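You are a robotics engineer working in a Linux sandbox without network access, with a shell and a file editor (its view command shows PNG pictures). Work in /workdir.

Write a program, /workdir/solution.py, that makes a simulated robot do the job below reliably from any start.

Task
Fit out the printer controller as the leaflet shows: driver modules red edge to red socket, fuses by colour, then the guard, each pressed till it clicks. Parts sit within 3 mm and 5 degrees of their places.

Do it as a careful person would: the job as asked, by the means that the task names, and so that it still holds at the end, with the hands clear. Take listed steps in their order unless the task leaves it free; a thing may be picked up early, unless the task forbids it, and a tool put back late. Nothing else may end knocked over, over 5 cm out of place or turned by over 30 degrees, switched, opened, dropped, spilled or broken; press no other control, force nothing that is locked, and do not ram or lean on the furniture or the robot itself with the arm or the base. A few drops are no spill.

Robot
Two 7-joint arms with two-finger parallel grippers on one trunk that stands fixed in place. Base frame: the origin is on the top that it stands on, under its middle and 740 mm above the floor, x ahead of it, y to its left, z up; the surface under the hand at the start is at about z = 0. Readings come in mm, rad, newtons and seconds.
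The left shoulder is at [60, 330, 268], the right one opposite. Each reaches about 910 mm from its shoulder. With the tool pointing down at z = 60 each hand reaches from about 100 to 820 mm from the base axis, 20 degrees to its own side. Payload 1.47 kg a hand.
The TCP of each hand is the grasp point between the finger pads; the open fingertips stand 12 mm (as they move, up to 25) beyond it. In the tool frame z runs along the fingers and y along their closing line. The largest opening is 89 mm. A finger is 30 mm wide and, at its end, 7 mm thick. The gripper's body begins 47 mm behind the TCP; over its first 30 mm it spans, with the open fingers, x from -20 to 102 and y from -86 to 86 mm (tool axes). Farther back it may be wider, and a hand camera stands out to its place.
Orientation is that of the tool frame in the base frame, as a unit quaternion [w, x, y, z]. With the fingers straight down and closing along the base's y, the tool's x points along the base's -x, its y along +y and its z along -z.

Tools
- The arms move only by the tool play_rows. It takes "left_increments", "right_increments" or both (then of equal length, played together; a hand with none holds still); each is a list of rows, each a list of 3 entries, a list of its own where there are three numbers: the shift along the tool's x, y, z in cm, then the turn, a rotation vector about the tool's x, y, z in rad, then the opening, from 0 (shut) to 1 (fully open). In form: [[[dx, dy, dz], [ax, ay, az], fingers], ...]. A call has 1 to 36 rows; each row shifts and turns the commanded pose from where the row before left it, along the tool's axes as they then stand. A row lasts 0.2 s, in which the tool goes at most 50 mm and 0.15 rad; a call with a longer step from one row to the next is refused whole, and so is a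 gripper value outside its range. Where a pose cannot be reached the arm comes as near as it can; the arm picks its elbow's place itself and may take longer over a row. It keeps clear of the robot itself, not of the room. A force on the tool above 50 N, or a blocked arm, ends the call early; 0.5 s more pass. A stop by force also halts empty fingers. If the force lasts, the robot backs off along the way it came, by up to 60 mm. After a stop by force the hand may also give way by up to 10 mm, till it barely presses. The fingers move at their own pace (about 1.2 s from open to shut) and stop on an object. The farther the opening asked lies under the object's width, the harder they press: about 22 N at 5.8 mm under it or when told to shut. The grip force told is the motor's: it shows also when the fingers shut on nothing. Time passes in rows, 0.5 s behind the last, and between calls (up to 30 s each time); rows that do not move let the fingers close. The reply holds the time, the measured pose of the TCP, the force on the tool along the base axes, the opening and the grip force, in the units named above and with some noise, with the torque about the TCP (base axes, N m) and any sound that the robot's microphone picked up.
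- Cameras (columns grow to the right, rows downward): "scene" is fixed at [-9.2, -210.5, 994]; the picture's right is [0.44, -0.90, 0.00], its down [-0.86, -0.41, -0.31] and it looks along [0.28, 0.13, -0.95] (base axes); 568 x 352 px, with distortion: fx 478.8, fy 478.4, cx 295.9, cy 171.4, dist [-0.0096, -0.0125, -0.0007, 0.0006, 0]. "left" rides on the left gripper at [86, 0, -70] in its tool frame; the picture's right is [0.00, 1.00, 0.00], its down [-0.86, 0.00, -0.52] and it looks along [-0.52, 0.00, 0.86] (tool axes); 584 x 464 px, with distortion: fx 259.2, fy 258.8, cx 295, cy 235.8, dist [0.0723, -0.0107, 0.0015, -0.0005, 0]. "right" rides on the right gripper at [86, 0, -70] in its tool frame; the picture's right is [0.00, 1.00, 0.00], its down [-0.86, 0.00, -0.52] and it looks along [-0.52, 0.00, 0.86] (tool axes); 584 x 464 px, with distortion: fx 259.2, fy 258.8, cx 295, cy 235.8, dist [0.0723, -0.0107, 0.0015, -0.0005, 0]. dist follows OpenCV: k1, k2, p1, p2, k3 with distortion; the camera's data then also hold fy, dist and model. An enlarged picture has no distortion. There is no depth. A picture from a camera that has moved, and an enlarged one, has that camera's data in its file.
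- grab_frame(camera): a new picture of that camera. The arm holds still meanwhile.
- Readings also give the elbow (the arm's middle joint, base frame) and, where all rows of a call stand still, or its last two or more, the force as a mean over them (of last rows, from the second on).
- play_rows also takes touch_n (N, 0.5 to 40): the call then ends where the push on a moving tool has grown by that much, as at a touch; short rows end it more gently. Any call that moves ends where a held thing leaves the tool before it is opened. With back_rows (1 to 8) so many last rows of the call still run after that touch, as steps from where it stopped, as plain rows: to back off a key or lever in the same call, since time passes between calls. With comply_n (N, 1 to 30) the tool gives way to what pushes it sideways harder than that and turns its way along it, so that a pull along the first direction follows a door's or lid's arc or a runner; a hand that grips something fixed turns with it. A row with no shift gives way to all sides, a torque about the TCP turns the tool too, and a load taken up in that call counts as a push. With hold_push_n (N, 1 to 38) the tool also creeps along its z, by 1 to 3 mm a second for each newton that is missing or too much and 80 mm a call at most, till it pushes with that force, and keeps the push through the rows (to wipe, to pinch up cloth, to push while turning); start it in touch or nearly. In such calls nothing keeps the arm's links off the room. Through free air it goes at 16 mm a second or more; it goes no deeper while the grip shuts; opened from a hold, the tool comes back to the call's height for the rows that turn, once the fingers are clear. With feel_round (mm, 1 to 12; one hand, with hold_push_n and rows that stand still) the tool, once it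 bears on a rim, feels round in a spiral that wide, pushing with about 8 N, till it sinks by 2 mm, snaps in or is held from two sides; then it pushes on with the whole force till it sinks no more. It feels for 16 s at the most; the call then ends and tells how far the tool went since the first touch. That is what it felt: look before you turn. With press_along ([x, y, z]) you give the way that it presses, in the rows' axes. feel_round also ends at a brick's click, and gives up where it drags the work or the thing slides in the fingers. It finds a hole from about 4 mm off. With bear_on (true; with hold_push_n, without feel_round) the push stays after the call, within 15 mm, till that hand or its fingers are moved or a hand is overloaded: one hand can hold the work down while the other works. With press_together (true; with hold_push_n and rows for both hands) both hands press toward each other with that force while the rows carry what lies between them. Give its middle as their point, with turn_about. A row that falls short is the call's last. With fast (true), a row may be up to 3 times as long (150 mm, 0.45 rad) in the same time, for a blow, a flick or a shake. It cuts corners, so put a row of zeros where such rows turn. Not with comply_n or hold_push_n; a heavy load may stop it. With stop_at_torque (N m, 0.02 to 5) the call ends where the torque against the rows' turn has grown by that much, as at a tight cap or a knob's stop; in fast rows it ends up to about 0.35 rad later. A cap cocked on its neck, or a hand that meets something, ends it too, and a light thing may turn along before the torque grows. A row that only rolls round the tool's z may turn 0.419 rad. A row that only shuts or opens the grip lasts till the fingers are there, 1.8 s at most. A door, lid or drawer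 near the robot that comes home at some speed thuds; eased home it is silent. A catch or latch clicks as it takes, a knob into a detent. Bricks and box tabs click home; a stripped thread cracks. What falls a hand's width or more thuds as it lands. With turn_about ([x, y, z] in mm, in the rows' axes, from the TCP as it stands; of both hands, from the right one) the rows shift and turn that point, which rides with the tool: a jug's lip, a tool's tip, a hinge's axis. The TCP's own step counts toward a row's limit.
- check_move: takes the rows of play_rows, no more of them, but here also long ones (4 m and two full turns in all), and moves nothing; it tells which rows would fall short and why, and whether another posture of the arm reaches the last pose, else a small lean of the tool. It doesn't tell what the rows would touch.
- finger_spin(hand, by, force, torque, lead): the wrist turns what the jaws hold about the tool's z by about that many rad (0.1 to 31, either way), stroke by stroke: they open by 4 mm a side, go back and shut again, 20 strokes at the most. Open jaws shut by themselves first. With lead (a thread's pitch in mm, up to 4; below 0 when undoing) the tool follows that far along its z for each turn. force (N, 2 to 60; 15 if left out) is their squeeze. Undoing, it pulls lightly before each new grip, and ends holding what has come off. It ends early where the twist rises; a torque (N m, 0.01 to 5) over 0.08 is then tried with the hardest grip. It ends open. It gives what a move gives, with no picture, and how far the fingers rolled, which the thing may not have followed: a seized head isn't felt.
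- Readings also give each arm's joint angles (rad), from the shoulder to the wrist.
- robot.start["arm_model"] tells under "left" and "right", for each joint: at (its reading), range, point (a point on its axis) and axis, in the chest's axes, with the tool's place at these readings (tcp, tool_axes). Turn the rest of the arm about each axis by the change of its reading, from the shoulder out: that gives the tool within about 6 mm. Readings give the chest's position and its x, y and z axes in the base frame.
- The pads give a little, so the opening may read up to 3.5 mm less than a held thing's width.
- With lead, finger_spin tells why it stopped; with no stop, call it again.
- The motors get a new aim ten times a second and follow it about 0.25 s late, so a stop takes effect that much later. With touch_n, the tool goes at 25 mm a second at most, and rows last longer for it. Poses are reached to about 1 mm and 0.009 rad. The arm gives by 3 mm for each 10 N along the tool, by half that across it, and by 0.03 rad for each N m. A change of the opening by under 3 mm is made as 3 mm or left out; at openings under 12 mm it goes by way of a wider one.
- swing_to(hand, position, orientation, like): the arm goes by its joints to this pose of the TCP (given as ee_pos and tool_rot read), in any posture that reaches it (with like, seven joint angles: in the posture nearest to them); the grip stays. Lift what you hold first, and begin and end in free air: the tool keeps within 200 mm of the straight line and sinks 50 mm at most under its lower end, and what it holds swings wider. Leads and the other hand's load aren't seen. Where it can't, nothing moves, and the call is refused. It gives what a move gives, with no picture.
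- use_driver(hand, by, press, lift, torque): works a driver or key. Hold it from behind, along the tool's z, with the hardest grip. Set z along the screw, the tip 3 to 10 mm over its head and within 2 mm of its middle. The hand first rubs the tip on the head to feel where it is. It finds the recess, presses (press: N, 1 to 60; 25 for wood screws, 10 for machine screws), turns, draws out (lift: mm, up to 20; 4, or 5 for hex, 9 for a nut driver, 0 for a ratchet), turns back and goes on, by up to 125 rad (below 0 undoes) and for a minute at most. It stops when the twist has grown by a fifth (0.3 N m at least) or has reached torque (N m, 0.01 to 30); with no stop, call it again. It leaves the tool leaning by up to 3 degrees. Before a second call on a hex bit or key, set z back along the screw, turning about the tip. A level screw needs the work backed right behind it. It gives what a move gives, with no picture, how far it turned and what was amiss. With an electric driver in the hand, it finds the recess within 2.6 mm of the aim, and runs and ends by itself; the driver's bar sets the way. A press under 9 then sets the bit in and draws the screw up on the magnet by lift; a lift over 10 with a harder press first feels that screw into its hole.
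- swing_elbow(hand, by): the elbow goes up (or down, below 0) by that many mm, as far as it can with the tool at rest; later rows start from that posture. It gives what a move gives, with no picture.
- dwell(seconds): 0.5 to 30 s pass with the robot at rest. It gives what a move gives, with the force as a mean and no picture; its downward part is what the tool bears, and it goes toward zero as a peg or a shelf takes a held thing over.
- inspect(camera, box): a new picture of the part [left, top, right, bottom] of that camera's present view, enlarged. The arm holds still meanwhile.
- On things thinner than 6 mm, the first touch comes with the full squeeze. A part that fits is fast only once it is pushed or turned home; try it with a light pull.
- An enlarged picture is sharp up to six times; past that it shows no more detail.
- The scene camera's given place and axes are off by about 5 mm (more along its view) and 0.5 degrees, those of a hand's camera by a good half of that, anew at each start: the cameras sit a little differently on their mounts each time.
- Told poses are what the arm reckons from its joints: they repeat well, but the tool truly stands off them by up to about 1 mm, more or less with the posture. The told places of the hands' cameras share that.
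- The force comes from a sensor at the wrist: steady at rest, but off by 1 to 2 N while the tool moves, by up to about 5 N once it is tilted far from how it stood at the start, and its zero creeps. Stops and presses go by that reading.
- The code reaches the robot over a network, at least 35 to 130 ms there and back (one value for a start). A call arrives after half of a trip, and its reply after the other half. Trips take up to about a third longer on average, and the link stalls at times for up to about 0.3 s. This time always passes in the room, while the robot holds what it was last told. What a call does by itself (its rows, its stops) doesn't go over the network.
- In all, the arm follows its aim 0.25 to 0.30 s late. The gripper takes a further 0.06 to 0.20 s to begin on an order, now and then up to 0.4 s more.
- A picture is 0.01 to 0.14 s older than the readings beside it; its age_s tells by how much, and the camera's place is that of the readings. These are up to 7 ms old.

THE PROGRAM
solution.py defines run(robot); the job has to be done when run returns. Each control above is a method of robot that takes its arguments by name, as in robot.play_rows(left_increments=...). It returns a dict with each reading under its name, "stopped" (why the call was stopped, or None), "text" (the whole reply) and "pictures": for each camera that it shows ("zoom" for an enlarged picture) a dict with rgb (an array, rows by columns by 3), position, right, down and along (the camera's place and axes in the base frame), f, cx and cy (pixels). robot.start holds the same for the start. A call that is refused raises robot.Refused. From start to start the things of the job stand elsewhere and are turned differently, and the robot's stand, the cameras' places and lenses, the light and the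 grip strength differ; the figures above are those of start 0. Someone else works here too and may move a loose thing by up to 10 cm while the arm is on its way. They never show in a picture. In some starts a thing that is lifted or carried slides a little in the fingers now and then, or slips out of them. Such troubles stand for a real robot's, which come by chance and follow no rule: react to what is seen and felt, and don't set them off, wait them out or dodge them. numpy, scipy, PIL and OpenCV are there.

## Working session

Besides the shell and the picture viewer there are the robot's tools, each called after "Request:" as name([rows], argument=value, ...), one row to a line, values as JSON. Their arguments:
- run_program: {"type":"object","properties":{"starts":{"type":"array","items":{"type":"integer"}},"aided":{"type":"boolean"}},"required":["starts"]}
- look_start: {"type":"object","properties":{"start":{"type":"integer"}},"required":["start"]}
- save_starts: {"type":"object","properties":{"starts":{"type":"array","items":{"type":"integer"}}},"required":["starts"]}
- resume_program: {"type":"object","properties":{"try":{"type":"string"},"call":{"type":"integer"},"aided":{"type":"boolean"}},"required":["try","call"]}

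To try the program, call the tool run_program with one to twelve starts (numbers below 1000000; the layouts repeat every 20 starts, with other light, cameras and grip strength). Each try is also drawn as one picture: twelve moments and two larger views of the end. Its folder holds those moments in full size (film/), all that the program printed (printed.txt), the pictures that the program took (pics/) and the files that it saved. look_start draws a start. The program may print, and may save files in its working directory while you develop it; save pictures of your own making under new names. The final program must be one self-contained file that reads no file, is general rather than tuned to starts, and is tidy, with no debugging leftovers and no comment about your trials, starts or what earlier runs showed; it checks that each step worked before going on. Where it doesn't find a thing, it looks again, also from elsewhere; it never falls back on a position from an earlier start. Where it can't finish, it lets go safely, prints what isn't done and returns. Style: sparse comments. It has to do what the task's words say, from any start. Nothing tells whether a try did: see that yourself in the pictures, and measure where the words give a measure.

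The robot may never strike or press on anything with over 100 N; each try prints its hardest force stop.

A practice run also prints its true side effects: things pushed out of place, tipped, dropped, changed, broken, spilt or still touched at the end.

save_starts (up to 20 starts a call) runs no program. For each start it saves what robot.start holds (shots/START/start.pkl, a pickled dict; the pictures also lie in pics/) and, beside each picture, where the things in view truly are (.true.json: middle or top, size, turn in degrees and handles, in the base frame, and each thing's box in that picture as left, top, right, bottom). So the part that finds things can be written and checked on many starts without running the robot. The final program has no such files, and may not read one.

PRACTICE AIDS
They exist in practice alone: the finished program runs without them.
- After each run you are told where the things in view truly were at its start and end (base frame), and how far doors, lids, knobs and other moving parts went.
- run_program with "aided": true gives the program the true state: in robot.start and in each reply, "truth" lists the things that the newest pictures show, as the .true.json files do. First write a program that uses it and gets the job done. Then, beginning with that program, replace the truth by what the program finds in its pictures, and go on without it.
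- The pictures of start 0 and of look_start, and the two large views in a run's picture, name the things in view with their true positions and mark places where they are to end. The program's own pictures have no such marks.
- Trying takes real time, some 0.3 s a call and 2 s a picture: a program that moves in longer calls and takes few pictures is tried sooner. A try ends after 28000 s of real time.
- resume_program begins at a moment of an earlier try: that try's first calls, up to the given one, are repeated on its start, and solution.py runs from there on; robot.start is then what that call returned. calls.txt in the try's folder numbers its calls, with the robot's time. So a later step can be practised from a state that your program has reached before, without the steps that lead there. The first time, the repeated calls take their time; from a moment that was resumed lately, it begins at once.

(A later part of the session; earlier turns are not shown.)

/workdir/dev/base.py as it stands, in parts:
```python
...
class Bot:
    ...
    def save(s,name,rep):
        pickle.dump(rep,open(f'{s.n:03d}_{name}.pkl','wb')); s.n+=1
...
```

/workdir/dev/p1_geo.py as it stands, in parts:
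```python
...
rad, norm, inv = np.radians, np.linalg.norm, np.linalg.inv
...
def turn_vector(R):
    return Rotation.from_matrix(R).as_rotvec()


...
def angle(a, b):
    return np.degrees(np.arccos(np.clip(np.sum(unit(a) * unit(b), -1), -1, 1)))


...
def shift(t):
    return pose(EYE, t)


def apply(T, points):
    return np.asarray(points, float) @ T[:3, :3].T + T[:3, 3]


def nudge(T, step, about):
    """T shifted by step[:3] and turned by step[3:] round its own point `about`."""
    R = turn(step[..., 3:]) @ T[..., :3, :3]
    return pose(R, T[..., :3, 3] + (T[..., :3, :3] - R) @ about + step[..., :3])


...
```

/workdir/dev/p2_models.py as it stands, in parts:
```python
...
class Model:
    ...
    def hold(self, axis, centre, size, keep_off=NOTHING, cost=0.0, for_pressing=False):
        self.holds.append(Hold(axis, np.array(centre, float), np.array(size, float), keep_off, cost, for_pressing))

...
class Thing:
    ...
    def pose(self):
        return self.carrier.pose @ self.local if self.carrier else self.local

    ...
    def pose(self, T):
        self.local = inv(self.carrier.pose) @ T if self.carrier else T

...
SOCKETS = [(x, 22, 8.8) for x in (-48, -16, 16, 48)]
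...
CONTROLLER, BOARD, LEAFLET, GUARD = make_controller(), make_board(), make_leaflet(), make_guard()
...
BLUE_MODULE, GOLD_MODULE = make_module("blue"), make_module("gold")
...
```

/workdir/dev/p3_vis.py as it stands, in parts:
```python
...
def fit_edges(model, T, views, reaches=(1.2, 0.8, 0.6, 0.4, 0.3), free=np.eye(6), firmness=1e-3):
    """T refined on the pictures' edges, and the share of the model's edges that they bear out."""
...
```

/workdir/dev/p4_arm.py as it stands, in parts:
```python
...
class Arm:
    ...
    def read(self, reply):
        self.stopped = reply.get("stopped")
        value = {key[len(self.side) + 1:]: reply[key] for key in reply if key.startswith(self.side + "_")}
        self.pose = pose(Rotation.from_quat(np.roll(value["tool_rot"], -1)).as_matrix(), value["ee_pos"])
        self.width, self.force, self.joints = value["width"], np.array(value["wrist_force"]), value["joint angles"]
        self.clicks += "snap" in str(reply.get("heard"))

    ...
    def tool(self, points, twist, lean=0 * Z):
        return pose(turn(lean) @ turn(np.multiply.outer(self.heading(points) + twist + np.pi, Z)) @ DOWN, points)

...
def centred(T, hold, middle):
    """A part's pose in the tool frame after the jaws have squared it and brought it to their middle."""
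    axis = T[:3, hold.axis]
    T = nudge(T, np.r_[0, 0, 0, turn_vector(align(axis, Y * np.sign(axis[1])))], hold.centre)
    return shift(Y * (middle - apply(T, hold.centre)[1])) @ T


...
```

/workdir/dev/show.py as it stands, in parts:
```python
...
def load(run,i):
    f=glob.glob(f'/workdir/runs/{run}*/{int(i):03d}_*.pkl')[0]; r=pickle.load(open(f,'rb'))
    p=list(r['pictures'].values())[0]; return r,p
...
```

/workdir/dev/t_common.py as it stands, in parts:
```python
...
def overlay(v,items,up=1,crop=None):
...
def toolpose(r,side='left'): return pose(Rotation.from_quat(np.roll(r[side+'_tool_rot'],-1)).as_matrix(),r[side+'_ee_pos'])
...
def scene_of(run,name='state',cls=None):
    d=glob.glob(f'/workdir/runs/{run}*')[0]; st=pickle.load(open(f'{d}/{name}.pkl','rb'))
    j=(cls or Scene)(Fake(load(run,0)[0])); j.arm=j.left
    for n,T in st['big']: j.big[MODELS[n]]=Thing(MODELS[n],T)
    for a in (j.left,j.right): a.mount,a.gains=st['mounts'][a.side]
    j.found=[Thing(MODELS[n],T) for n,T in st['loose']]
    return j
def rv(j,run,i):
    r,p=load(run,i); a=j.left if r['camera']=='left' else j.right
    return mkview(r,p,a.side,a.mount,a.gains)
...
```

View /workdir/v/a.png

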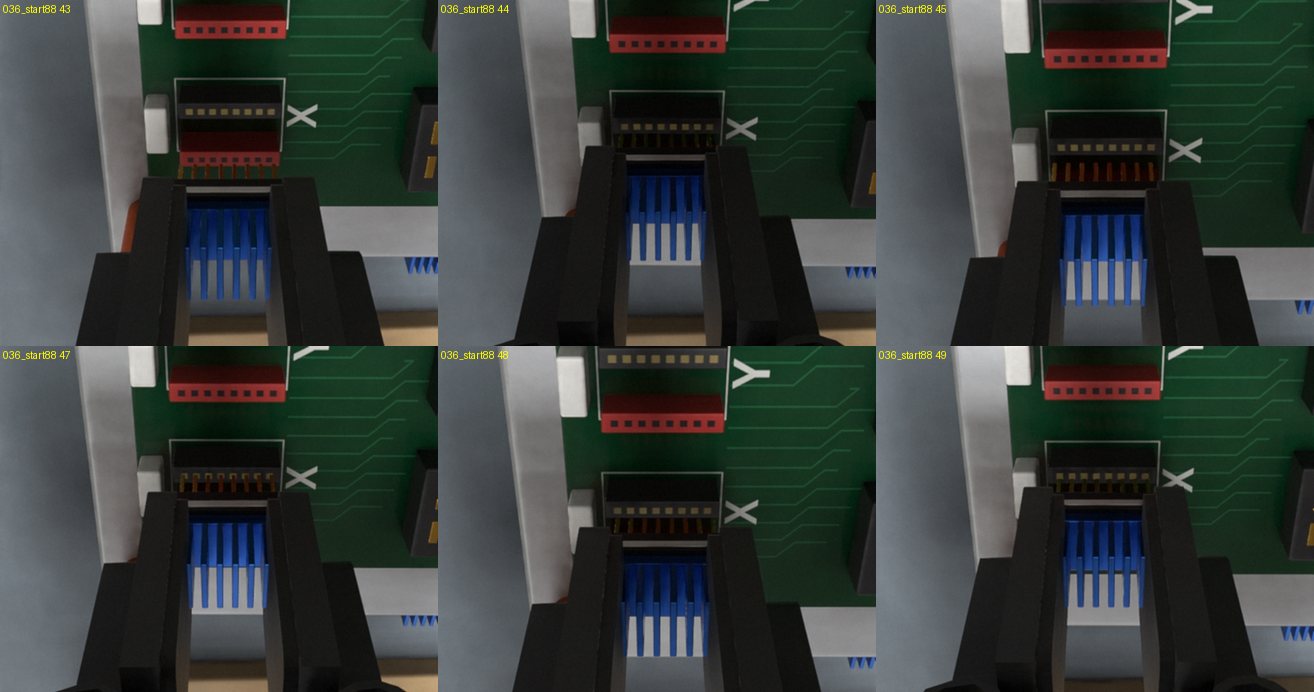

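```bash
cd /workdir/runs; python3 - <<'E'
import glob,re,numpy as np
rows=[]
for d in sorted(glob.glob('02[49]_*')+glob.glob('03[46]_*')):
    L=open(d+'/log.txt').read().split('\n'); part=None
    for i,l in enumerate(L):
        if l.startswith('< plan') and 'NONE' not in l: part=' '.join(l.split()[3:5])
        if l.startswith('< line_up') and 'insert' in ''.join([x for x in L[max(0,i-150):i] if x.startswith(('> insert','> stand_fuse'))][-1:]):
            miss=np.array(re.search(r'miss \[([^\]]*)\]',l)[1].split(),float)
            P=lambda x:np.array(eval(re.search(r' p=(\[[^\]]*\])',x)[1]))
            p0=P([x for x in L[:i] if ' p=[' in x][-1])
            k=i+1
            while not L[k].startswith(('> ','< ','!!!')): k+=1
            seg=L[i+1:k]; mv=[x for x in seg if ' p=[' in x]
            p1=P(mv[0]); fr=[x for x in mv if 'feel_round' in x]; click=[n for n,x in enumerate(mv) if 'snap' in x]
            err=(p1-p0)[:2]-miss[:2]
            s=''
            if fr:
                n=mv.index(fr[0]); t=float(re.search(r't=([\d.]+)',fr[0])[1])-float(re.search(r't=([\d.]+)',mv[n-1])[1])
                s=f"FR {t:.0f}s {(P(fr[0])-P(mv[n-1])).round(1)} net {((P(fr[0])-p0)[:2]-miss[:2]).round(1)} {'snap' if 'snap' in fr[0] else ''} {re.search(r'hand.: (.{22})',fr[0])[1] if 'hand): ' in fr[0] else ''}"
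            rows.append((d,part,np.linalg.norm(err),err.round(1),s,bool(click)))
for kind in ('module','fuse','guard'):
    r=[x for x in rows if kind in x[1]]
    print(kind,len(r),'feel',sum(bool(x[4]) for x in r),'noclick',sum(not x[5] for x in r), 'err pct',np.percentile([x[2] for x in r],[25,50,75,90]).round(2))
    for lo,hi in ((0,.3),(.3,.5),(.5,.7),(.7,1),(1,9)):
        q=[x for x in r if lo<=x[2]<hi]; print('   ',lo,hi,len(q),'feel',sum(bool(x[4]) for x in q),'noclick',sum(not x[5] for x in q))
for x in rows:
    if not x[5] or ('module' in x[1] and x[4]): print(x[0][:3],x[0][9:],x[1],x[3],x[4],x[5])
E
```

```text
module 185 feel 184 noclick 9 err pct [0.34 0.51 0.75 0.99]
    0 0.3 29 feel 29 noclick 0
    0.3 0.5 60 feel 60 noclick 2
    0.5 0.7 40 feel 40 noclick 3
    0.7 1 39 feel 38 noclick 3
    1 9 17 feel 17 noclick 1
fuse 89 feel 75 noclick 7 err pct [0.43 0.63 0.81 0.97]
    0 0.3 8 feel 6 noclick 2
    0.3 0.5 23 feel 20 noclick 0
    0.5 0.7 21 feel 18 noclick 4
    0.7 1 30 feel 25 noclick 1
    1 9 7 feel 6 noclick 0
guard 45 feel 0 noclick 7 err pct [0.17 0.31 0.5  0.71]
    0 0.3 22 feel 0 noclick 5
    0.3 0.5 11 feel 0 noclick 1
    0.5 0.7 7 feel 0 noclick 0
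    0.7 1 5 feel 0 noclick 1
    1 9 0 feel 0 noclick 0
024 21 blue module [0.7 0. ] FR 8s [ 0.3 -0.5 -6.2] net [0.9 0.3] snap it sank and bears agai True
024 21 blue module [0.6 0.3] FR 7s [-0.6  0.  -5.8] net [-0.2  0.2] snap it sank and bears agai True
024 21 blue module [ 0.1 -0.5] FR 8s [ 0.   0.  -6.7] net [ 0.1 -0.1] snap it sank and bears agai True
024 21 gold module [0.6 0.2] FR 7s [-0.1  0.3 -5.8] net [0.6 0.1] snap it sank and bears agai True
024 26 blue module [0.2 0. ] FR 15s [ 0.2  2.2 -5.9] net [0.5 2.3]  it sank and bears agai True
024 26 blue module [ 0.4 -0.4] FR 7s [ 0.3 -0.1 -6.1] net [ 0.6 -0.3] snap it sank and bears agai True
024 26 blue module [-0.4 -0.1] FR 5s [ 0.3 -0.1 -5.8] net [0.2 0.2] snap it sank and bears agai True
024 26 gold module [ 0.  -0.1] FR 17s [ 0.5  0.  -2.7] net [ 0.6 -0.2]   True
024 28 blue module [ 0.8 -0.1] FR 6s [-1.   0.1 -6.4] net [-0.2 -0.2] snap it sank and bears agai True
024 28 blue module [ 0.4 -0.1] FR 7s [ 0.1  0.1 -6.5] net [0.2 0.1] snap it sank and bears agai True
024 28 blue module [ 0.5 -0.3] FR 7s [ 0.   0.2 -6. ] net [0.2 0.1] snap it sank and bears agai True
024 28 gold module [0.3 0. ] FR 7s [ 0.3 -0.2 -6.5] net [ 0.5 -0.1] snap it sank and bears agai True
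024 29 blue module [ 0.1 -0.1] FR 6s [-0.1 -0.2 -5.6] net [ 0.3 -0.1] snap it sank and bears agai True
024 29 blue module [-0.2 -0. ] FR 5s [ 0.6 -0.1 -6.4] net [-0.1 -0.1] snap it sank and bears agai True
024 29 blue module [ 0.1 -0.2] FR 17s [ 0.2  0.6 -2.9] net [-0.5  0.6]   True
024 29 gold module [ 0.8 -0.3] FR 17s [ 0.2  0.6 -3.3] net [0.1 0.5]   True
024 30 blue module [ 0.5 -0.3] FR 8s [ 0.4  0.1 -6.4] net [ 0.9 -0.1] snap it sank and bears agai True
024 30 blue module [-0.1 -0.2] FR 8s [ 0.7 -0.4 -6.4] net [ 0.9 -0.4] snap it sank and bears agai True
024 30 blue module [-0.1 -0.4] FR 7s [-0.2  0.4 -7. ] net [-0.2  0.6] snap it sank and bears agai True
024 31 blue module [0.3 0. ] FR 10s [-0.3  0.6 -7.9] net [0.3 0.7] snap it sank and bears agai True
024 31 blue module [0.1 0.5] FR 5s [ 0.2 -0.4 -6. ] net [0.1 0.3] snap it sank and bears agai True
024 31 blue module [0.2 0.3] FR 7s [-0.4  0.4 -6.6] net [-0.3  0.6] snap it sank and bears agai True
024 31 gold module [-0.1 -0.4] FR 5s [ 0.6 -0.6 -6.2] net [ 0.5 -0.8] snap it sank and bears agai True
024 32 blue module [-0.1  0.3] FR 18s [-1.8  1.  -6.2] net [-1.6  1.2] snap it sank and bears agai True
024 32 blue module [0.  0.5] FR 7s [ 0.1 -0.2 -6.1] net [0.2 0.4] snap it sank and bears agai True
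024 32 blue module [ 0.5 -0.1] FR 5s [ 0.1 -0.1 -6.4] net [-0.1 -0.1] snap it sank and bears agai True
024 32 gold module [ 0.7 -0.3] FR 11s [-0.7  1.  -6.2] net [-0.5  0.7] snap it sank and bears agai True
024 33 blue module [-0.5 -0.7] FR 5s [ 1.3 -0.2 -6.4] net [ 0.9 -0.6] snap it sank and bears agai True
024 33 blue module [ 0.  -0.4] FR 5s [ 0.5  0.  -6. ] net [0.7 0.1] snap it sank and bears agai True
024 33 blue module [ 0.4 -0.8] FR 6s [ 0.5  0.1 -7.4] net [ 0.9 -0.1] snap it sank and bears agai True
024 33 gold module [ 0.2 -0.3] FR 7s [-0.3 -0.1 -6. ] net [0.1 0.1] snap it sank and bears agai True
024 34 blue module [-0.4 -0.1] FR 5s [ 0.5  0.  -6.4] net [0.1 0.1] snap it sank and bears agai True
024 34 blue module [0.2 0.5] FR 8s [-1.5  1.6 -6.1] net [-1.3  2.2] snap it sank and bears agai True
024 34 blue module [-0.1  0.2] FR 17s [-0.3 -0.2 -3. ] net [-0.2 -0.1]   True
024 34 gold module [0.2 0.1] FR 17s [-0.7  0.2 -2.7] net [-0.4  0.5]   True
024 34 red fuse [ 0.6 -0.5]  False
024 34 red fuse [ 0.5 -0.4]  False
024 34 red fuse [-0.5 -0.4]  False
024 35 blue module [0.4 0.2] FR 17s [ 0.   0.8 -2.9] net [0.7 1. ]   True
024 35 blue module [ 0.1 -0.1] FR 10s [-0.7  1.5 -7.9] net [-0.8  1.4] snap it sank and bears agai True
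024 35 blue module [-0.4 -0.3] FR 5s [ 0.4 -0.1 -6.2] net [-0.  -0.4] snap it sank and bears agai True
024 35 gold module [0.8 0.5] FR 8s [-0.2 -0.9 -6.6] net [ 0.4 -0.4] snap it sank and bears agai True
029 40 blue module [0.3 0.1] FR 10s [-0.6  0.5 -6.8] net [-0.3  0.8] snap it sank and bears agai True
029 40 blue module [-0.2  0. ] FR 7s [ 0.5  0.1 -5.4] net [0.5 0.1] snap it sank and bears agai True
029 40 blue module [0.5 0.5] FR 8s [-0.2  0.1 -6.1] net [0.1 0.4] snap it sank and bears agai True
029 40 gold module [ 0.1 -0.7] FR 8s [-0.4 -0.1 -5.9] net [-0.  -0.5] snap it sank and bears agai True
029 40 orange guard [-0.1  0. ]  False
029 40 orange guard [-0.1  0.2]  False
029 41 blue module [-0.3  0.2] FR 8s [ 0.5 -0.2 -6.6] net [0.  0.2] snap it sank and bears agai True
029 41 blue module [-0.4 -0.9] FR 8s [-0.1  0.5 -7.4] net [-0.5  0.2] snap it sank and bears agai True
029 41 blue module [-0.2 -0.3] FR 8s [ 0.5  0.1 -6.3] net [ 0.2 -0. ] snap it sank and bears agai True
029 41 gold module [-0.  -1.1] FR 8s [ 0.2  0.4 -6.2] net [0.2 0.1] snap it sank and bears agai True
029 44 blue module [-0.2 -0.1] FR 7s [ 0.3  0.  -5.8] net [-0.   0.2] snap it sank and bears agai True
029 44 blue module [-0.2 -1. ] FR 7s [-0.2  0.2 -6.2] net [-0.5 -0.2] snap it sank and bears agai True
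029 44 blue module [-0.4  0.2] FR 8s [ 0.5 -0.1 -5.5] net [0.1 0.2] snap it sank and bears agai True
029 44 gold module [0.1 0.3] FR 8s [ 0.1  0.1 -5.8] net [ 0.4 -0.1] snap it sank and bears agai True
029 45 blue module [-0.   0.1] FR 15s [-0.8  0.3 -6.1] net [-0.7  0.5] snap it sank and bears agai True
029 45 blue module [ 0.8 -0.6] FR 6s [-0.8 -0.3 -6.3] net [-0.3 -0.7] snap it sank and bears agai True
029 45 blue module [-0.  -0.3] FR 7s [ 0.5  0.  -5.7] net [-0.  -0.1] snap it sank and bears agai True
029 45 gold module [ 0.5 -1.1] FR 6s [ 0.1  0.5 -6.9] net [ 0.2 -0.1] snap it sank and bears agai True
029 47 blue module [ 0.1 -0.2] FR 8s [-0.1 -0.3 -6. ] net [ 0.2 -0.7] snap it sank and bears agai True
029 47 blue module [ 0.4 -0.5] FR 10s [-0.1  0.7 -5.9] net [0.1 0.2] snap it sank and bears agai True
029 47 blue module [ 0.1 -0.2] FR 17s [-0.3  0.2 -3.2] net [-0.8  0.1]   True
029 47 gold module [ 0.8 -0.5] FR 16s [ 0.1  5.5 -3.4] net [0.5 5.4]  it sank and bears agai False
029 47 gold module [ 0.1 -0.4] FR 4s [-0.1 -0.9 -6.1] net [-0.2 -0.1] snap it sank and bears agai True
029 48 blue module [ 0.  -0.1] FR 8s [ 0.5  0.4 -6.1] net [0.1 0.5] snap it sank and bears agai True
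029 48 blue module [0.7 0.4] FR 17s [-0.6  0.1 -3.2] net [-0.4  0.5]   True
029 48 blue module [ 0.1 -0.5] FR 9s [-1.   4.1 -5.8] net [-0.7  3.6] snap it sank and bears agai True
029 48 gold module [0.3 0.1] FR 17s [-0.4  0.9 -3.1] net [-0.2  1. ]   True
029 48 orange guard [-0.1 -1. ]  False
029 50 blue module [-0.1 -0.2] FR 7s [ 0.4  0.3 -6.3] net [-0.4  0.1] snap it sank and bears agai True
029 50 blue module [0.3 0.2] FR 8s [-0.4  0.3 -7.4] net [-0.2  0.4] snap it sank and bears agai True
029 50 blue module [-0.2 -0.6] FR 7s [-1.3  0.3 -6.4] net [-1.5 -0.1] snap it sank and bears agai True
029 50 gold module [ 0.2 -0.9] FR 9s [ 0.3  0.5 -6.7] net [0.6 0.1] snap it sank and bears agai True
029 51 blue module [-0.3 -0. ] FR 10s [-0.2  0.5 -6.6] net [0.3 0.8] snap it sank and bears agai True
029 51 blue module [0.5 0.2] FR 10s [-0.7  0.3 -6.2] net [-0.2  0.4] snap it sank and bears agai True
029 51 blue module [-0.1  0.4] FR 5s [ 0.2 -1.1 -6.3] net [ 0.3 -0.7] snap it sank and bears agai True
029 51 gold module [0.2 0.1] FR 10s [-0.6  0.3 -6.4] net [-0.3  0.3] snap it sank and bears agai True
029 56 blue module [ 0.3 -1.2] FR 8s [ 0.1  0.6 -6.2] net [0.6 0.1] snap it sank and bears agai True
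029 56 blue module [ 0.  -0.9] FR 8s [ 0.1  0.3 -6.1] net [0.2 0. ] snap it sank and bears agai True
029 56 blue module [0.4 0.1] FR 8s [ 0.  -0.2 -6. ] net [ 0.5 -0.2] snap it sank and bears agai True
029 56 gold module [-0.5  0.1] FR 6s [-0.8  0.1 -6.7] net [-0.9 -0.1] snap it sank and bears agai True
029 57 blue module [ 0.5 -0.1] FR 17s [-0.4  0.1 -3.5] net [-0.7  0.2]   True
029 57 blue module [-0.3 -0.5] FR 7s [ 0.1  0.  -6.1] net [-0.2 -0.5] snap it sank and bears agai True
029 57 blue module [ 0.2 -0.9] FR 11s [-0.5  2.4 -6.3] net [0.2 1.3] snap it sank and bears agai True
029 57 gold module [ 1.  -0.4] FR 6s [-0.5 -0.8 -6.1] net [ 0.1 -1.1] snap it sank and bears agai True
029 58 blue module [ 0.3 -0. ] FR 7s [ 0.5  0.  -6.2] net [0.4 0.2] snap it sank and bears agai True
029 58 blue module [ 0.3 -0.2] FR 17s [ 0.7  3.1 -5.3] net [0.6 3.1]   False
029 58 blue module [-0.7  0.8] FR 3s [ 0.2 -0.5 -7.7] net [-0.   0.9] snap it sank and bears agai True
029 58 blue module [1.1 0.2] FR 6s [ 0.2  0.4 -6.5] net [0.6 0.5] snap it sank and bears agai True
029 58 gold module [ 0.1 -0.2] FR 17s [-0.6  0.5 -3.6] net [-0.3  0.1]   True
029 59 blue module [ 0.2 -0.4] FR 7s [-0.3  0.4 -6.1] net [-0.1  0.1] snap it sank and bears agai True
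029 59 blue module [-0.3 -0.4] FR 7s [ 0.  -0.2 -6.1] net [-0.3 -0.2] snap it sank and bears agai True
029 59 blue module [-0.   0.2] FR 7s [ 0.3  1.1 -6.1] net [0.2 0.7] snap it sank and bears agai True
029 59 gold module [-0.2 -0.5] FR 8s [ 0.1  0.3 -5.9] net [-0.3 -0.1] snap it sank and bears agai True
029 59 red fuse [ 0.5 -0.5]  False
029 59 red fuse [-0.  -0.2] FR 17s [-1.   1.3 -3.5] net [-1.1  0.7]   False
029 59 red fuse [ 0.3 -0.5] FR 13s [-0.7  0.3 -5.1] net [-0.8 -0.1]  it sank and bears agai False
034 62 blue module [ 0.2 -0.7] FR 6s [-0.2  0.2 -6.2] net [ 0.1 -0.1] snap it sank and bears agai True
034 62 blue module [ 0.4 -0.1] FR 5s [ 0.1 -0.5 -6.2] net [ 0.6 -0.2] snap it sank and bears agai True
034 62 blue module [-0.4 -0.8] FR 17s [-0.1  0.3 -2.8] net [-0.2  0.1]   True
034 62 gold module [ 0.  -1.1] FR 8s [ 0.4 -0.2 -6.1] net [ 0.4 -0.5] snap it sank and bears agai True
034 63 blue module [ 0.1 -0.5] FR 7s [ 0.5 -0.2 -5.9] net [ 0.  -0.5] snap it sank and bears agai True
034 63 blue module [ 0.4 -0.1] FR 9s [-0.7  1.3 -6.3] net [-0.2  1.2] snap it sank and bears agai True
034 63 blue module [ 0.3 -0.6] FR 9s [-1.   1.2 -5.8] net [-0.5  0.7] snap it sank and bears agai True
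034 63 gold module [ 0.6 -0.1] FR 7s [ 0.4  0.3 -6.4] net [0.4 0.2] snap it sank and bears agai True
034 66 blue module [0.2 0.3] FR 9s [-0.8  2.9 -5.9] net [-0.5  3.2]  it sank and bears agai True
034 66 blue module [0.  0.3] FR 17s [ 0.2 -0.1 -2.8] net [0.4 0.1]   True
034 66 blue module [-0.2  0.4] FR 7s [ 0.1 -0.1 -5.6] net [0.1 0.3] snap it sank and bears agai True
034 66 gold module [0.4 0.3] FR 9s [-0.5  0.5 -6.7] net [-0.1  0.5] snap it sank and bears agai True
034 67 blue module [ 1.  -0.3] FR 10s [-0.5  0.2 -6.3] net [0.2 0. ] snap it sank and bears agai True
034 67 blue module [ 0.6 -0.4] FR 13s [-0.5  0.9 -6.8] net [-0.1  0.4] snap it sank and bears agai True
034 67 blue module [ 0.3 -0.2] FR 7s [ 0.1  0.3 -5.6] net [0.  0.5] snap it sank and bears agai True
034 67 gold module [-0.2  0.5] FR 7s [ 0.6  0.7 -6.9] net [0.4 1.1] snap it sank and bears agai True
034 67 orange guard [ 0.1 -0.1]  False
034 67 orange guard [0.1 0. ]  False
034 69 blue module [-0.4  0. ] FR 6s [ 1.   0.2 -6.6] net [ 0.3 -0.1] snap it sank and bears agai True
034 69 blue module [ 0.6 -0.3] FR 17s [-0.3  0.4 -3. ] net [-0.2  0.2]   True
034 69 blue module [0.1 0.5] FR 17s [-0.6  0.3 -2.8] net [-0.6  0.8]   True
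034 69 gold module [-0.  -0.4] FR 7s [ 0.5  0.6 -5.7] net [ 0.1 -0. ] snap it sank and bears agai True
034 70 blue module [-0.1 -0.5] FR 8s [ 0.2  0.5 -7.8] net [ 0.3 -0.1] snap it sank and bears agai True
034 70 blue module [0.3 0.2] FR 8s [ 0.1  0.  -6.2] net [ 0.4 -0. ] snap it sank and bears agai True
034 70 blue module [ 0.1 -0.5] FR 7s [ 0.3 -0.4 -7.3] net [0.7 0.2] snap it sank and bears agai True
034 72 blue module [-0.2 -0.3] FR 7s [ 0.2 -0.4 -6. ] net [ 0.2 -0.4] snap it sank and bears agai True
034 72 blue module [ 0.4 -0.3] FR 17s [ 0.3  0.4 -3.2] net [0.4 0.1]   True
034 72 blue module [ 0.2 -0.1] FR 9s [-0.8  1.3 -6.9] net [-0.4  1.1] snap it sank and bears agai True
034 72 gold module [ 0.4 -0.1] FR 9s [-0.7  0.6 -6.8] net [-0.3  0.5] snap it sank and bears agai True
034 73 blue module [ 0.3 -0.6] FR 17s [-3.7  6.6 -4.5] net [-3.6  6.8]   False
034 73 blue module [-0.2 -0.3] FR 7s [-5.9  1.7 -8.1] net [-6.2  2. ]  it sank and bears agai False
034 73 blue module [-0.1 -1. ] FR 7s [ 0.8  0.4 -6.1] net [ 0.9 -0.1] snap it sank and bears agai True
034 73 blue module [-0.2 -0.6] FR 8s [ 0.5 -0.1 -5.5] net [ 0.3 -0.7] snap it sank and bears agai True
034 73 blue module [-0.4 -0.6] FR 8s [ 0.3 -0.6 -6.6] net [ 0.4 -0.1] snap it sank and bears agai True
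034 73 gold module [ 0.  -0.7] FR 8s [ 0.8  0.1 -6.1] net [ 0.9 -0.3] snap it sank and bears agai True
034 74 blue module [-0.5 -0. ] FR 6s [ 1.  -0.1 -7.1] net [ 0.1 -0. ] snap it sank and bears agai True
034 74 blue module [ 0.7 -0.1] FR 8s [-0.1 -0.4 -6.6] net [ 0.2 -0.8] snap it sank and bears agai True
034 74 blue module [-0.3 -0.2] FR 9s [ 0.1 -0.2 -6.5] net [ 0.2 -0.4] snap it sank and bears agai True
034 74 gold module [-0.2 -0.3] FR 4s [ 0.4  0.1 -6. ] net [ 0.2 -0.4] snap it sank and bears agai True
034 75 blue module [-0.4  0.6] FR 5s [-0.1 -0.2 -5.7] net [-0.1  0.5] snap it sank and bears agai True
034 75 blue module [-0.  -0.9] FR 8s [ 0.  -0.1 -6. ] net [ 0.2 -0.6] snap it sank and bears agai True
034 75 blue module [ 0.2 -0.2] FR 17s [ 0.3  0.5 -2.9] net [0.5 0.3]   True
034 75 gold module [0.3 0.2] FR 6s [ 0.7 -0.1 -6.8] net [ 0.3 -0.2] snap it sank and bears agai True
034 76 blue module [ 0.6 -0.3] FR 8s [-0.1  0.4 -6. ] net [0.6 0.2] snap it sank and bears agai True
034 76 blue module [ 0.5 -1. ] FR 8s [ 0.2  0.5 -6. ] net [0.4 0.2] snap it sank and bears agai True
034 76 blue module [-0.  -0.9] FR 6s [-0.7  0.1 -6.3] net [-0.8 -0.3] snap it sank and bears agai True
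034 76 gold module [-0.4 -1. ] FR 5s [-0.3  0.2 -6.3] net [-0.8  0.1] snap it sank and bears agai True
034 79 blue module [ 0.  -0.3] FR 8s [ 0.4  0.3 -7. ] net [0.4 0.2] snap it sank and bears agai True
034 79 blue module [-0.2 -0.9] FR 18s [-0.6 -0.4 -3.2] net [-0.4 -0.9]   True
034 79 blue module [ 0.1 -0.8] FR 8s [ 0.  -0.1 -6.1] net [ 0.1 -0.3] snap it sank and bears agai True
034 79 gold module [ 0.5 -0.8] FR 8s [-0.4  1.  -5.9] net [0.3 0.2] snap it sank and bears agai True
036 70 blue module [ 0.  -0.4] FR 7s [ 0.   0.2 -6.2] net [ 0. -0.] snap it sank and bears agai True
036 70 blue module [-0.1  0.6] FR 5s [-0.1 -1.1 -7.9] net [ 0.4 -0.3] snap it sank and bears agai True
036 70 blue module [ 0.1 -0.1] FR 7s [ 0.   0.3 -6.1] net [ 0.6 -0. ] snap it sank and bears agai True
036 70 gold module [-0.6 -0.9] FR 7s [ 0.3  0.1 -6.1] net [-0.3 -0.3] snap it sank and bears agai True
036 70 orange guard [ 0.1 -0.3]  False
036 80 blue module [ 0.2 -0.2] FR 17s [-0.1 -0.2 -3. ] net [ 0.  -0.2]   True
036 80 blue module [ 0.4 -0. ] FR 7s [-0.3 -0.1 -7.6] net [ 0.3 -0. ] snap it sank and bears agai True
036 80 blue module [ 0.2 -0.2] FR 8s [-0.5  0.7 -6.5] net [-0.3  0.5] snap it sank and bears agai True
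036 80 gold module [0.9 0.2] FR 6s [-0.6 -0.2 -6.4] net [0.3 0. ] snap it sank and bears agai True
036 81 blue module [-0.3 -0.5] FR 7s [ 0.3  0.1 -5.9] net [0.3 0.3] snap it sank and bears agai True
036 81 blue module [-0.2 -0.4] FR 7s [ 1.2  0.7 -6.3] net [1.  0.6] snap it sank and bears agai True
036 81 blue module [ 0.4 -0.4] FR 17s [-0.5  0.9 -2.7] net [-0.1  0.8]   False
036 81 blue module [ 1.1 -0.2] FR 7s [ 0.4  0.4 -6.1] net [1.5 0.5] snap it sank and bears agai True
036 81 gold module [ 0.  -0.6] FR 8s [ 0.5  0.1 -6.2] net [0.7 0.2] snap it sank and bears agai True
036 84 blue module [ 0.  -0.8] FR 7s [ 0.7  1.1 -6.4] net [0.6 0.8] snap it sank and bears agai True
036 84 blue module [-0.1 -0.9] FR 6s [ 0.   0.5 -6.2] net [-0.1  0. ] snap it sank and bears agai True
036 84 blue module [ 0.1 -0.5] FR 7s [ 0.3  0.2 -5.9] net [0.4 0.3] snap it sank and bears agai True
036 84 gold module [-0.3  0. ] FR 8s [ 0.1 -0.5 -6. ] net [0.  0.1] snap it sank and bears agai True
036 85 blue module [-0.1  0.3] FR 9s [-2.2  1.4 -6.4] net [-2.   1.8] snap it sank and bears agai True
036 85 blue module [ 0.8 -0. ] FR 7s [ 0.6 -0.1 -6.3] net [0.3 0.1] snap it sank and bears agai True
036 85 blue module [ 0.5 -0.5] FR 7s [-0.1  0.4 -6.9] net [0.2 0.2] snap it sank and bears agai True
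036 85 gold module [ 0.8 -0.6] FR 7s [ 0.  -0.2 -6.7] net [-0.  -0.2] snap it sank and bears agai True
036 85 red fuse [ 0.2 -0.1]  False
036 85 orange guard [-0.1 -0. ]  False
036 87 blue module [ 0.5 -0.2] FR 9s [ 0.9  3.  -3.9] net [0.9 2.9]  it sank and bears agai False
036 87 blue module [ 0.4 -0.4] FR 7s [-0.2  0.4 -6.5] net [0.2 1. ] snap it sank and bears agai True
036 87 blue module [ 0.7 -0.2] FR 6s [-0.9 -0.4 -6.2] net [-0.2 -0.6] snap it sank and bears agai True
036 87 blue module [ 0.7 -0.1] FR 7s [ 0.3 -0.2 -5.8] net [ 0.1 -0.3] snap it sank and bears agai True
036 87 gold module [0.5 0.4] FR 10s [ 0.5  2.  -6.5] net [0.7 2.6] snap it sank and bears agai True
036 88 blue module [ 1.1 -0.1] FR 12s [-0.6  2.7 -4.9] net [0.5 2.4]  it sank and bears agai False
036 88 blue module [ 0.1 -0.8]  False
036 88 blue module [0.3 0.8] FR 8s [-0.7  2.6 -4.5] net [-0.2  3.5]  it sank and bears agai False
036 90 blue module [ 0.7 -0.5] FR 7s [ 0.5  0.  -6.5] net [ 1.3 -0.2] snap it sank and bears agai True
036 90 blue module [ 0.  -0.3] FR 7s [-0.1  0.4 -6.5] net [0.  0.1] snap it sank and bears agai True
036 90 blue module [ 0.1 -1.2] FR 7s [ 0.5  0.4 -6.4] net [ 0.6 -0.3] snap it sank and bears agai True
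036 90 gold module [-0.6 -0.5] FR 6s [ 0.   0.7 -5.5] net [-0.5  0.7] snap it sank and bears agai True
036 91 blue module [0.2 0.2] FR 18s [ 0.  -0.3 -6.1] net [ 0.2 -0.2] snap it sank and bears agai True
036 91 blue module [ 0.1 -0.6] FR 6s [-0.1  0.  -5.9] net [ 0.1 -0.8] snap it sank and bears agai True
036 91 blue module [0.3 0. ] FR 10s [-0.1  0.1 -6.1] net [0.1 0.1] snap it sank and bears agai True
036 91 gold module [ 0.4 -0. ] FR 8s [-0.3 -0.4 -7. ] net [ 0.5 -0.2] snap it sank and bears agai True
036 96 blue module [ 0.3 -0.5] FR 7s [ 0.3  0.2 -6.1] net [0.3 0.2] snap it sank and bears agai True
036 96 blue module [ 0.2 -0.5] FR 9s [-0.6  1.7 -6.5] net [-0.6  1.8] snap it sank and bears agai True
036 96 blue module [-0.9  0.2] FR 7s [ 0.2  0.  -6.2] net [-0.7 -0.2] snap it sank and bears agai True
036 96 gold module [ 0.  -0.5] FR 6s [-0.3  0.1 -6.5] net [-0.1 -0. ] snap it sank and bears agai True
036 97 blue module [0.3 0.2] FR 7s [-0.1  0.  -5.9] net [0.1 0.1] snap it sank and bears agai True
036 97 blue module [0.2 0.2] FR 7s [-0.4  0.2 -6.2] net [0.1 0.4] snap it sank and bears agai True
036 97 blue module [0.4 0.1] FR 6s [ 0.3  0.2 -5.6] net [0.5 0.6] snap it sank and bears agai True
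036 97 gold module [-0.   0.3] FR 4s [ 0.5 -0.5 -6. ] net [ 0.1 -0. ] snap it sank and bears agai True
036 98 blue module [0.5 0. ] FR 7s [-0.2 -0.3 -6.4] net [-0.2 -0.1] snap it sank and bears agai True
036 98 blue module [ 1.2 -0.1] FR 8s [ 0.   0.1 -6.2] net [0.4 0.1] snap it sank and bears agai True
```

```bash
cd /workdir/dev; cat > t_88.py <<'E'
from t_common import *
run='036_start88'
j=scene_of(run,'plan41',Job) if os.path.exists(f'../runs/{run}/plan41.pkl') else None
print(sorted(os.path.basename(f) for f in glob.glob(f'../runs/{run}/plan*'))[:20])
m=BLUE_MODULE; hold=m.holds[2]; c=j.big[CONTROLLER]
ims=[]
for i in (43,44,45,47,48,49):
    r,p=load(run,i); v=rv(j,run,i); tool=toolpose(r)
    tr=[t for t in r['truth'] if 'blue driver' in t['name']]; t=min(tr,key=lambda t:norm(np.array(t['centre'])-tool[:3,3]))
    seat=c.pose@shift(SOCKETS[0]); R=inv(tool)[:3,:3]@seat[:3,:3]
    base=centred(pose(R,np.array([-0.5,0,23.7])-R@hold.centre),hold,0); y=tool[:3,1]; res=[]
    for a in range(-24,25,4):
        for dz in (-3,-1.5,0,1.5):
            T=nudge(tool@base,np.r_[dz*tool[:3,2],rad(a)*y],hold.centre)
            T,s=fit_edges(m,T,[v],firmness=5); L=inv(tool)@T
            res.append((s,a,dz,np.degrees(turn_vector(L[:3,:3]@base[:3,:3].T)).round(1),apply(L,hold.centre).round(1),T))
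    res.sort(key=lambda x:-x[0]); print(i,t['centre'],t['tilt'],[x for x in r['truth'] if 'controller' in x['name']][0]['centre'])
    for x in res[:3]: print('    ',round(x[0],2),*x[1:5],round(angle(x[5][:3,2],Z),1))
    ims.append(overlay(v,[(m,res[0][5])],2,0.2))
from PIL import Image
Image.fromarray(np.vstack([np.hstack([cv2.resize(x,(500,400)) for x in ims[k:k+3]]) for k in (0,3)])).save('../v/a.png')
E
ls ../runs/036_start88/plan*; python3 t_88.py
```

```text
../runs/036_start88/plan128.pkl
../runs/036_start88/plan133.pkl
../runs/036_start88/plan138.pkl
../runs/036_start88/plan20.pkl
../runs/036_start88/plan36.pkl
../runs/036_start88/plan41.pkl
../runs/036_start88/plan88.pkl
['plan128.pkl', 'plan133.pkl', 'plan138.pkl', 'plan20.pkl', 'plan36.pkl', 'plan41.pkl', 'plan88.pkl']
43 [316.0, -208.0, 80.0] 0 [292.0, -255.0, 40.0]
     0.91 0 0 [-0.1 -0.2  0.1] [-0.5  0.  23.7] 0.1
     0.86 -4 0 [-0.2 -3.6  0.1] [-0.5  0.  23.7] 3.6
     0.81 4 0 [-0.   3.9  0.1] [-0.6  0.  23.7] 3.9
44 [316.0, -208.0, 63.0] 1 [292.0, -255.0, 40.0]
     0.86 0 0 [0.  0.2 0.1] [-0.5  0.  23.7] 0.6
     0.83 4 0 [0.1 4.  0.1] [-0.5  0.  23.7] 4.1
     0.8 8 0 [0.1 7.9 0.1] [-0.6  0.  23.7] 8.0
45 [315.0, -206.0, 67.0] 7 [291.0, -253.0, 40.0]
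     0.78 8 0 [-0.1  7.8 -0.1] [-0.5  0.  23.7] 7.9
     0.78 12 0 [-0.2 12.  -0.1] [-0.5  0.  23.7] 12.1
     0.73 16 0 [-0.1 15.9 -0. ] [-0.5  0.  23.7] 16.0
47 [315.0, -208.0, 63.0] 7 [291.0, -253.0, 40.0]
     0.78 8 0 [-0.3  7.9 -0. ] [-0.5  0.1 23.7] 8.0
     0.77 12 0 [-0.1 11.9 -0. ] [-0.5  0.  23.7] 12.0
     0.74 4 0 [-0.2  4.1 -0. ] [-0.5  0.  23.6] 4.2
48 [314.0, -208.0, 66.0] 1 [291.0, -253.0, 40.0]
     0.9 0 -1.5 [-0.3 -0.2  0.2] [-0.4  0.  22.3] 0.4
     0.88 4 -1.5 [-0.3  3.9  0.1] [-0.4  0.  22.3] 4.0
     0.76 -4 -1.5 [-0.3 -3.9  0.1] [-0.4  0.  22.3] 3.8
49 [315.0, -207.0, 63.0] 3 [291.0, -253.0, 40.0]
     0.81 4 -1.5 [-0.2  4.1  0.1] [-0.5  0.  22.2] 4.2
     0.8 8 -1.5 [-0.2  8.   0.1] [-0.4  0.  22.2] 8.1
     0.78 12 -1.5 [-0.  11.8  0.1] [-0.4  0.  22.2] 11.9
```

```bash
cd /workdir/runs/036_start98; grep -n -E "^(< plan|!!!|> drag|< is_home)" log.txt | cut -c1-170 | head -24; n=$(grep -n "TROUBLE" log.txt | sed -n 6p | cut -d: -f1); sed -n $((n-24)),$((n+6))p log.txt | grep -v check: | cut -c1-200
```

```text
56:< plan 48s blue module at [226. 107.  16.] tilt 98 -> lay axis 2 w 23.0 open 32.0 lean 8 twist 50 hold at [ 0.   0.  19.9] phi 90
75:!!! TROUBLE in deliver: the left arm was stopped: stopped in row 19 (left hand): the held thing left the tool; the commanded pose is now the measured one z#22
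116:< plan 45s blue module at [474. 369.   7.] tilt 180 -> lay axis 1 w 20.4 open 29.4 lean 20 twist -21 hold at [ 0.   0.  21.5] phi 160
121:!!! TROUBLE in pick: the blue module is no longer where it was z#39
157:< plan 21s blue module at [296. 166.  16.] tilt 97 -> lay axis 1 w 20.4 open 29.4 lean 2 twist -32 hold at [ 5.  0. 20.] phi 95
180:!!! TROUBLE in lay: the left arm was stopped: stopped in row 6 (left hand): the force on the tool changed by as much as was asked; the commanded pose now lies on the 
218:< plan 5s blue module at [386. 335.   7.] tilt 97 -> stand axis 1 w 15.0 open 24.0 lean 57 twist -74 hold at [-9.   0.  27.5] phi 40
257:< plan 3s blue module at [391. 374.  16.] tilt 0 -> seat axis 1 w 15.0 open 24.0 lean 0 twist -90 hold at [ 0.   0.  22.2] phi 0
337:< is_home 12s True off [-0.03  0.02 -0.53] tilt 0.4
343:< plan 8s blue module at [281. 104.  16.] tilt 97 -> lay axis 1 w 20.4 open 29.4 lean 28 twist 8 hold at [ 5.   0.  24.5] phi 125
383:< plan 3s blue module at [385. 385.   7.] tilt 97 -> stand axis 1 w 15.0 open 24.0 lean 57 twist -74 hold at [-9.   0.  27.5] phi 40
403:!!! TROUBLE in deliver: the left arm was stopped: stopped in row 14 (left hand): the held thing left the tool; the commanded pose is now the measured one z#88
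438:< plan 18s blue module at [220. 313.   9.] tilt 102 -> lay axis 0 w 15.3 open 24.3 lean 13 twist 60 hold at [ 0.   0.  19.2] phi 115
446:!!! TROUBLE in pick: the fingers met something on their way to the blue module z#100
484:< plan 19s blue module at [220. 313.   9.] tilt 102 -> lay axis 0 w 15.3 open 24.3 lean 13 twist -119 hold at [-5.   0.  17.7] phi 115
532:< plan 4s blue module at [388. 366.   9.] tilt 102 -> stand axis 0 w 15.3 open 24.3 lean 42 twist -102 hold at [-5.   0.  29.7] phi 60
570:< plan 2s blue module at [390. 374.  17.] tilt 0 -> seat axis 1 w 15.0 open 24.0 lean 0 twist -125 hold at [ 0.   0.  21.5] phi 0
639:< is_home 12s True off [ 0.09  0.09 -0.52] tilt 0.4
670:< plan 27s blue module at [519. 428.   7.] tilt 180 -> lay axis 1 w 20.4 open 29.4 lean 20 twist -28 hold at [ 0.  0. 20.] phi 160
687:!!! TROUBLE in deliver: the left arm was stopped: stopped in row 7 (left hand): the held thing left the tool; the commanded pose is now the measured one z#160
732:!!! TROUBLE in is_home: the blue module is not in its seat z#202
775:!!! TROUBLE in is_home: the blue module is not in its seat z#246
820:!!! TROUBLE in is_home: the blue module is not in its seat z#289
875:!!! TROUBLE in is_home: the blue module is not in its seat z#341
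[610] l 19  t=1159.4 p=[525.2, 394.8, 122.4] w=88.8/0 F=[0.2, -0.5, 0.7] el=550 q=[-0.4, 0.1, 0.3, 2.2, -0.1, 0.8, -1.6]  
[613] l 19  t=1163.9 p=[546.3, 429.0, 122.2] w=88.8/0 F=[0.1, -0.2, 0.6] el=542 q=[-0.4, 0.2, 0.2, 2.1, -0.1, 0.8, 0.2]  
   find blue module 2 [519. 424.  -3.] 0.64 77 tilt 178 zoom#157
[616] l 19  t=1169.8 p=[509.2, 441.5, 122.5] w=88.8/0 F=[0.3, -0.5, 0.8] el=553 q=[-0.2, 0.1, -0.0, 2.2, 0.0, 0.8, 1.9]  
   find blue module 3 [519. 428.  -7.] 0.67 55 tilt 180 zoom#158
< survey 139s 
> plan z#159
< plan 27s blue module at [519. 428.   7.] tilt 180 -> lay axis 1 w 20.4 open 29.4 lean 20 twist -28 hold at [ 0.  0. 20.] phi 160
> pick z#159
[620] l 27  t=1189.8 p=[512.0, 429.9, 83.1] w=29.1/0 F=[0.2, -0.2, 1.2] el=554 q=[-0.5, 0.1, 0.3, 2.5, 0.5, 0.3, -1.0]  
[621] l 7 {'touch_n': 5} t=1191.8 p=[512.3, 430.1, 57.7] w=29.1/0 F=[0.5, -0.2, 1.4] el=547 q=[-0.5, 0.2, 0.3, 2.5, 0.6, 0.2, -1.1]  
   track blue module 0.93 d=[-0.31 -0.19  0.02] 0.4deg zoom#159
[623] l 6 {'touch_n': 4} t=1193.8 p=[511.8, 429.6, 42.9] w=29.1/0 F=[0.3, -0.1, 0.9] el=542 q=[-0.5, 0.2, 0.3, 2.5, 0.6, 0.1, -1.1]  
[624] l 12 {'touch_n': 3.5} t=1196.7 p=[512.0, 429.7, 33.5] w=29.1/0 F=[0.3, 0.0, 1.2] el=538 q=[-0.5, 0.3, 0.3, 2.5, 0.7, 0.1, -1.1]  
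[625] l 4  t=1198.5 p=[512.8, 430.4, 33.6] w=20.4/26 F=[0.5, -0.3, 1.5] el=538 q=[-0.5, 0.3, 0.3, 2.5, 0.7, 0.1, -1.1]  
[626] l 7  t=1200.5 p=[512.1, 430.1, 58.2] w=20.4/26 F=[0.9, -0.1, 0.5] el=547 q=[-0.5, 0.2, 0.3, 2.5, 0.6, 0.2, -1.1]  
[627] l 5  t=1202.1 p=[512.4, 430.1, 77.8] w=20.4/26 F=[0.9, -0.4, 1.1] el=553 q=[-0.5, 0.1, 0.3, 2.5, 0.5, 0.3, -1.0]  
> check_held z#160
   track blue module 0.77 d=[-0.44  0.01 -2.04] 5.4deg zoom#160
< check_held 1s G [-0.7  0.3 22.1] turned 5.4
< pick 29s 
< take 195s 
> deliver z#161
[631] l 15  t=1204.1 p=[445.8, 395.2, 92.2] w=10.4/0 F=[0.7, 0.1, 0.9] el=563 q=[-0.4, -0.1, 0.3, 2.6, -0.3, 0.6, -0.6] stopped in row 7 (left hand): the held thing left the tool; the commanded pose i
!!! TROUBLE in deliver: the left arm was stopped: stopped in row 7 (left hand): the held thing left the tool; the commanded pose is now the measured one z#160
> recover z#161
[632] l 4  t=1205.7 p=[445.7, 395.0, 92.1] w=15.2/0 F=[0.8, 0.3, 1.1] el=563 q=[-0.4, -0.1, 0.3, 2.6, -0.3, 0.6, -0.6]  {'heard': 'thud'}
[633] l 7  t=1207.7 p=[442.9, 392.1, 117.2] w=15.2/0 F=[0.5, 0.0, 1.1] el=565 q=[-0.4, -0.1, 0.3, 2.6, -0.2, 0.7, -0.6]  
[634] l 5  t=1209.3 p=[443.2, 391.9, 147.3] w=15.2/0 F=[0.6, -0.5, 1.0] el=565 q=[-0.3, -0.2, 0.3, 2.5, -0.2, 0.8, -0.7]  
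< recover 6s 
> use z#161
```

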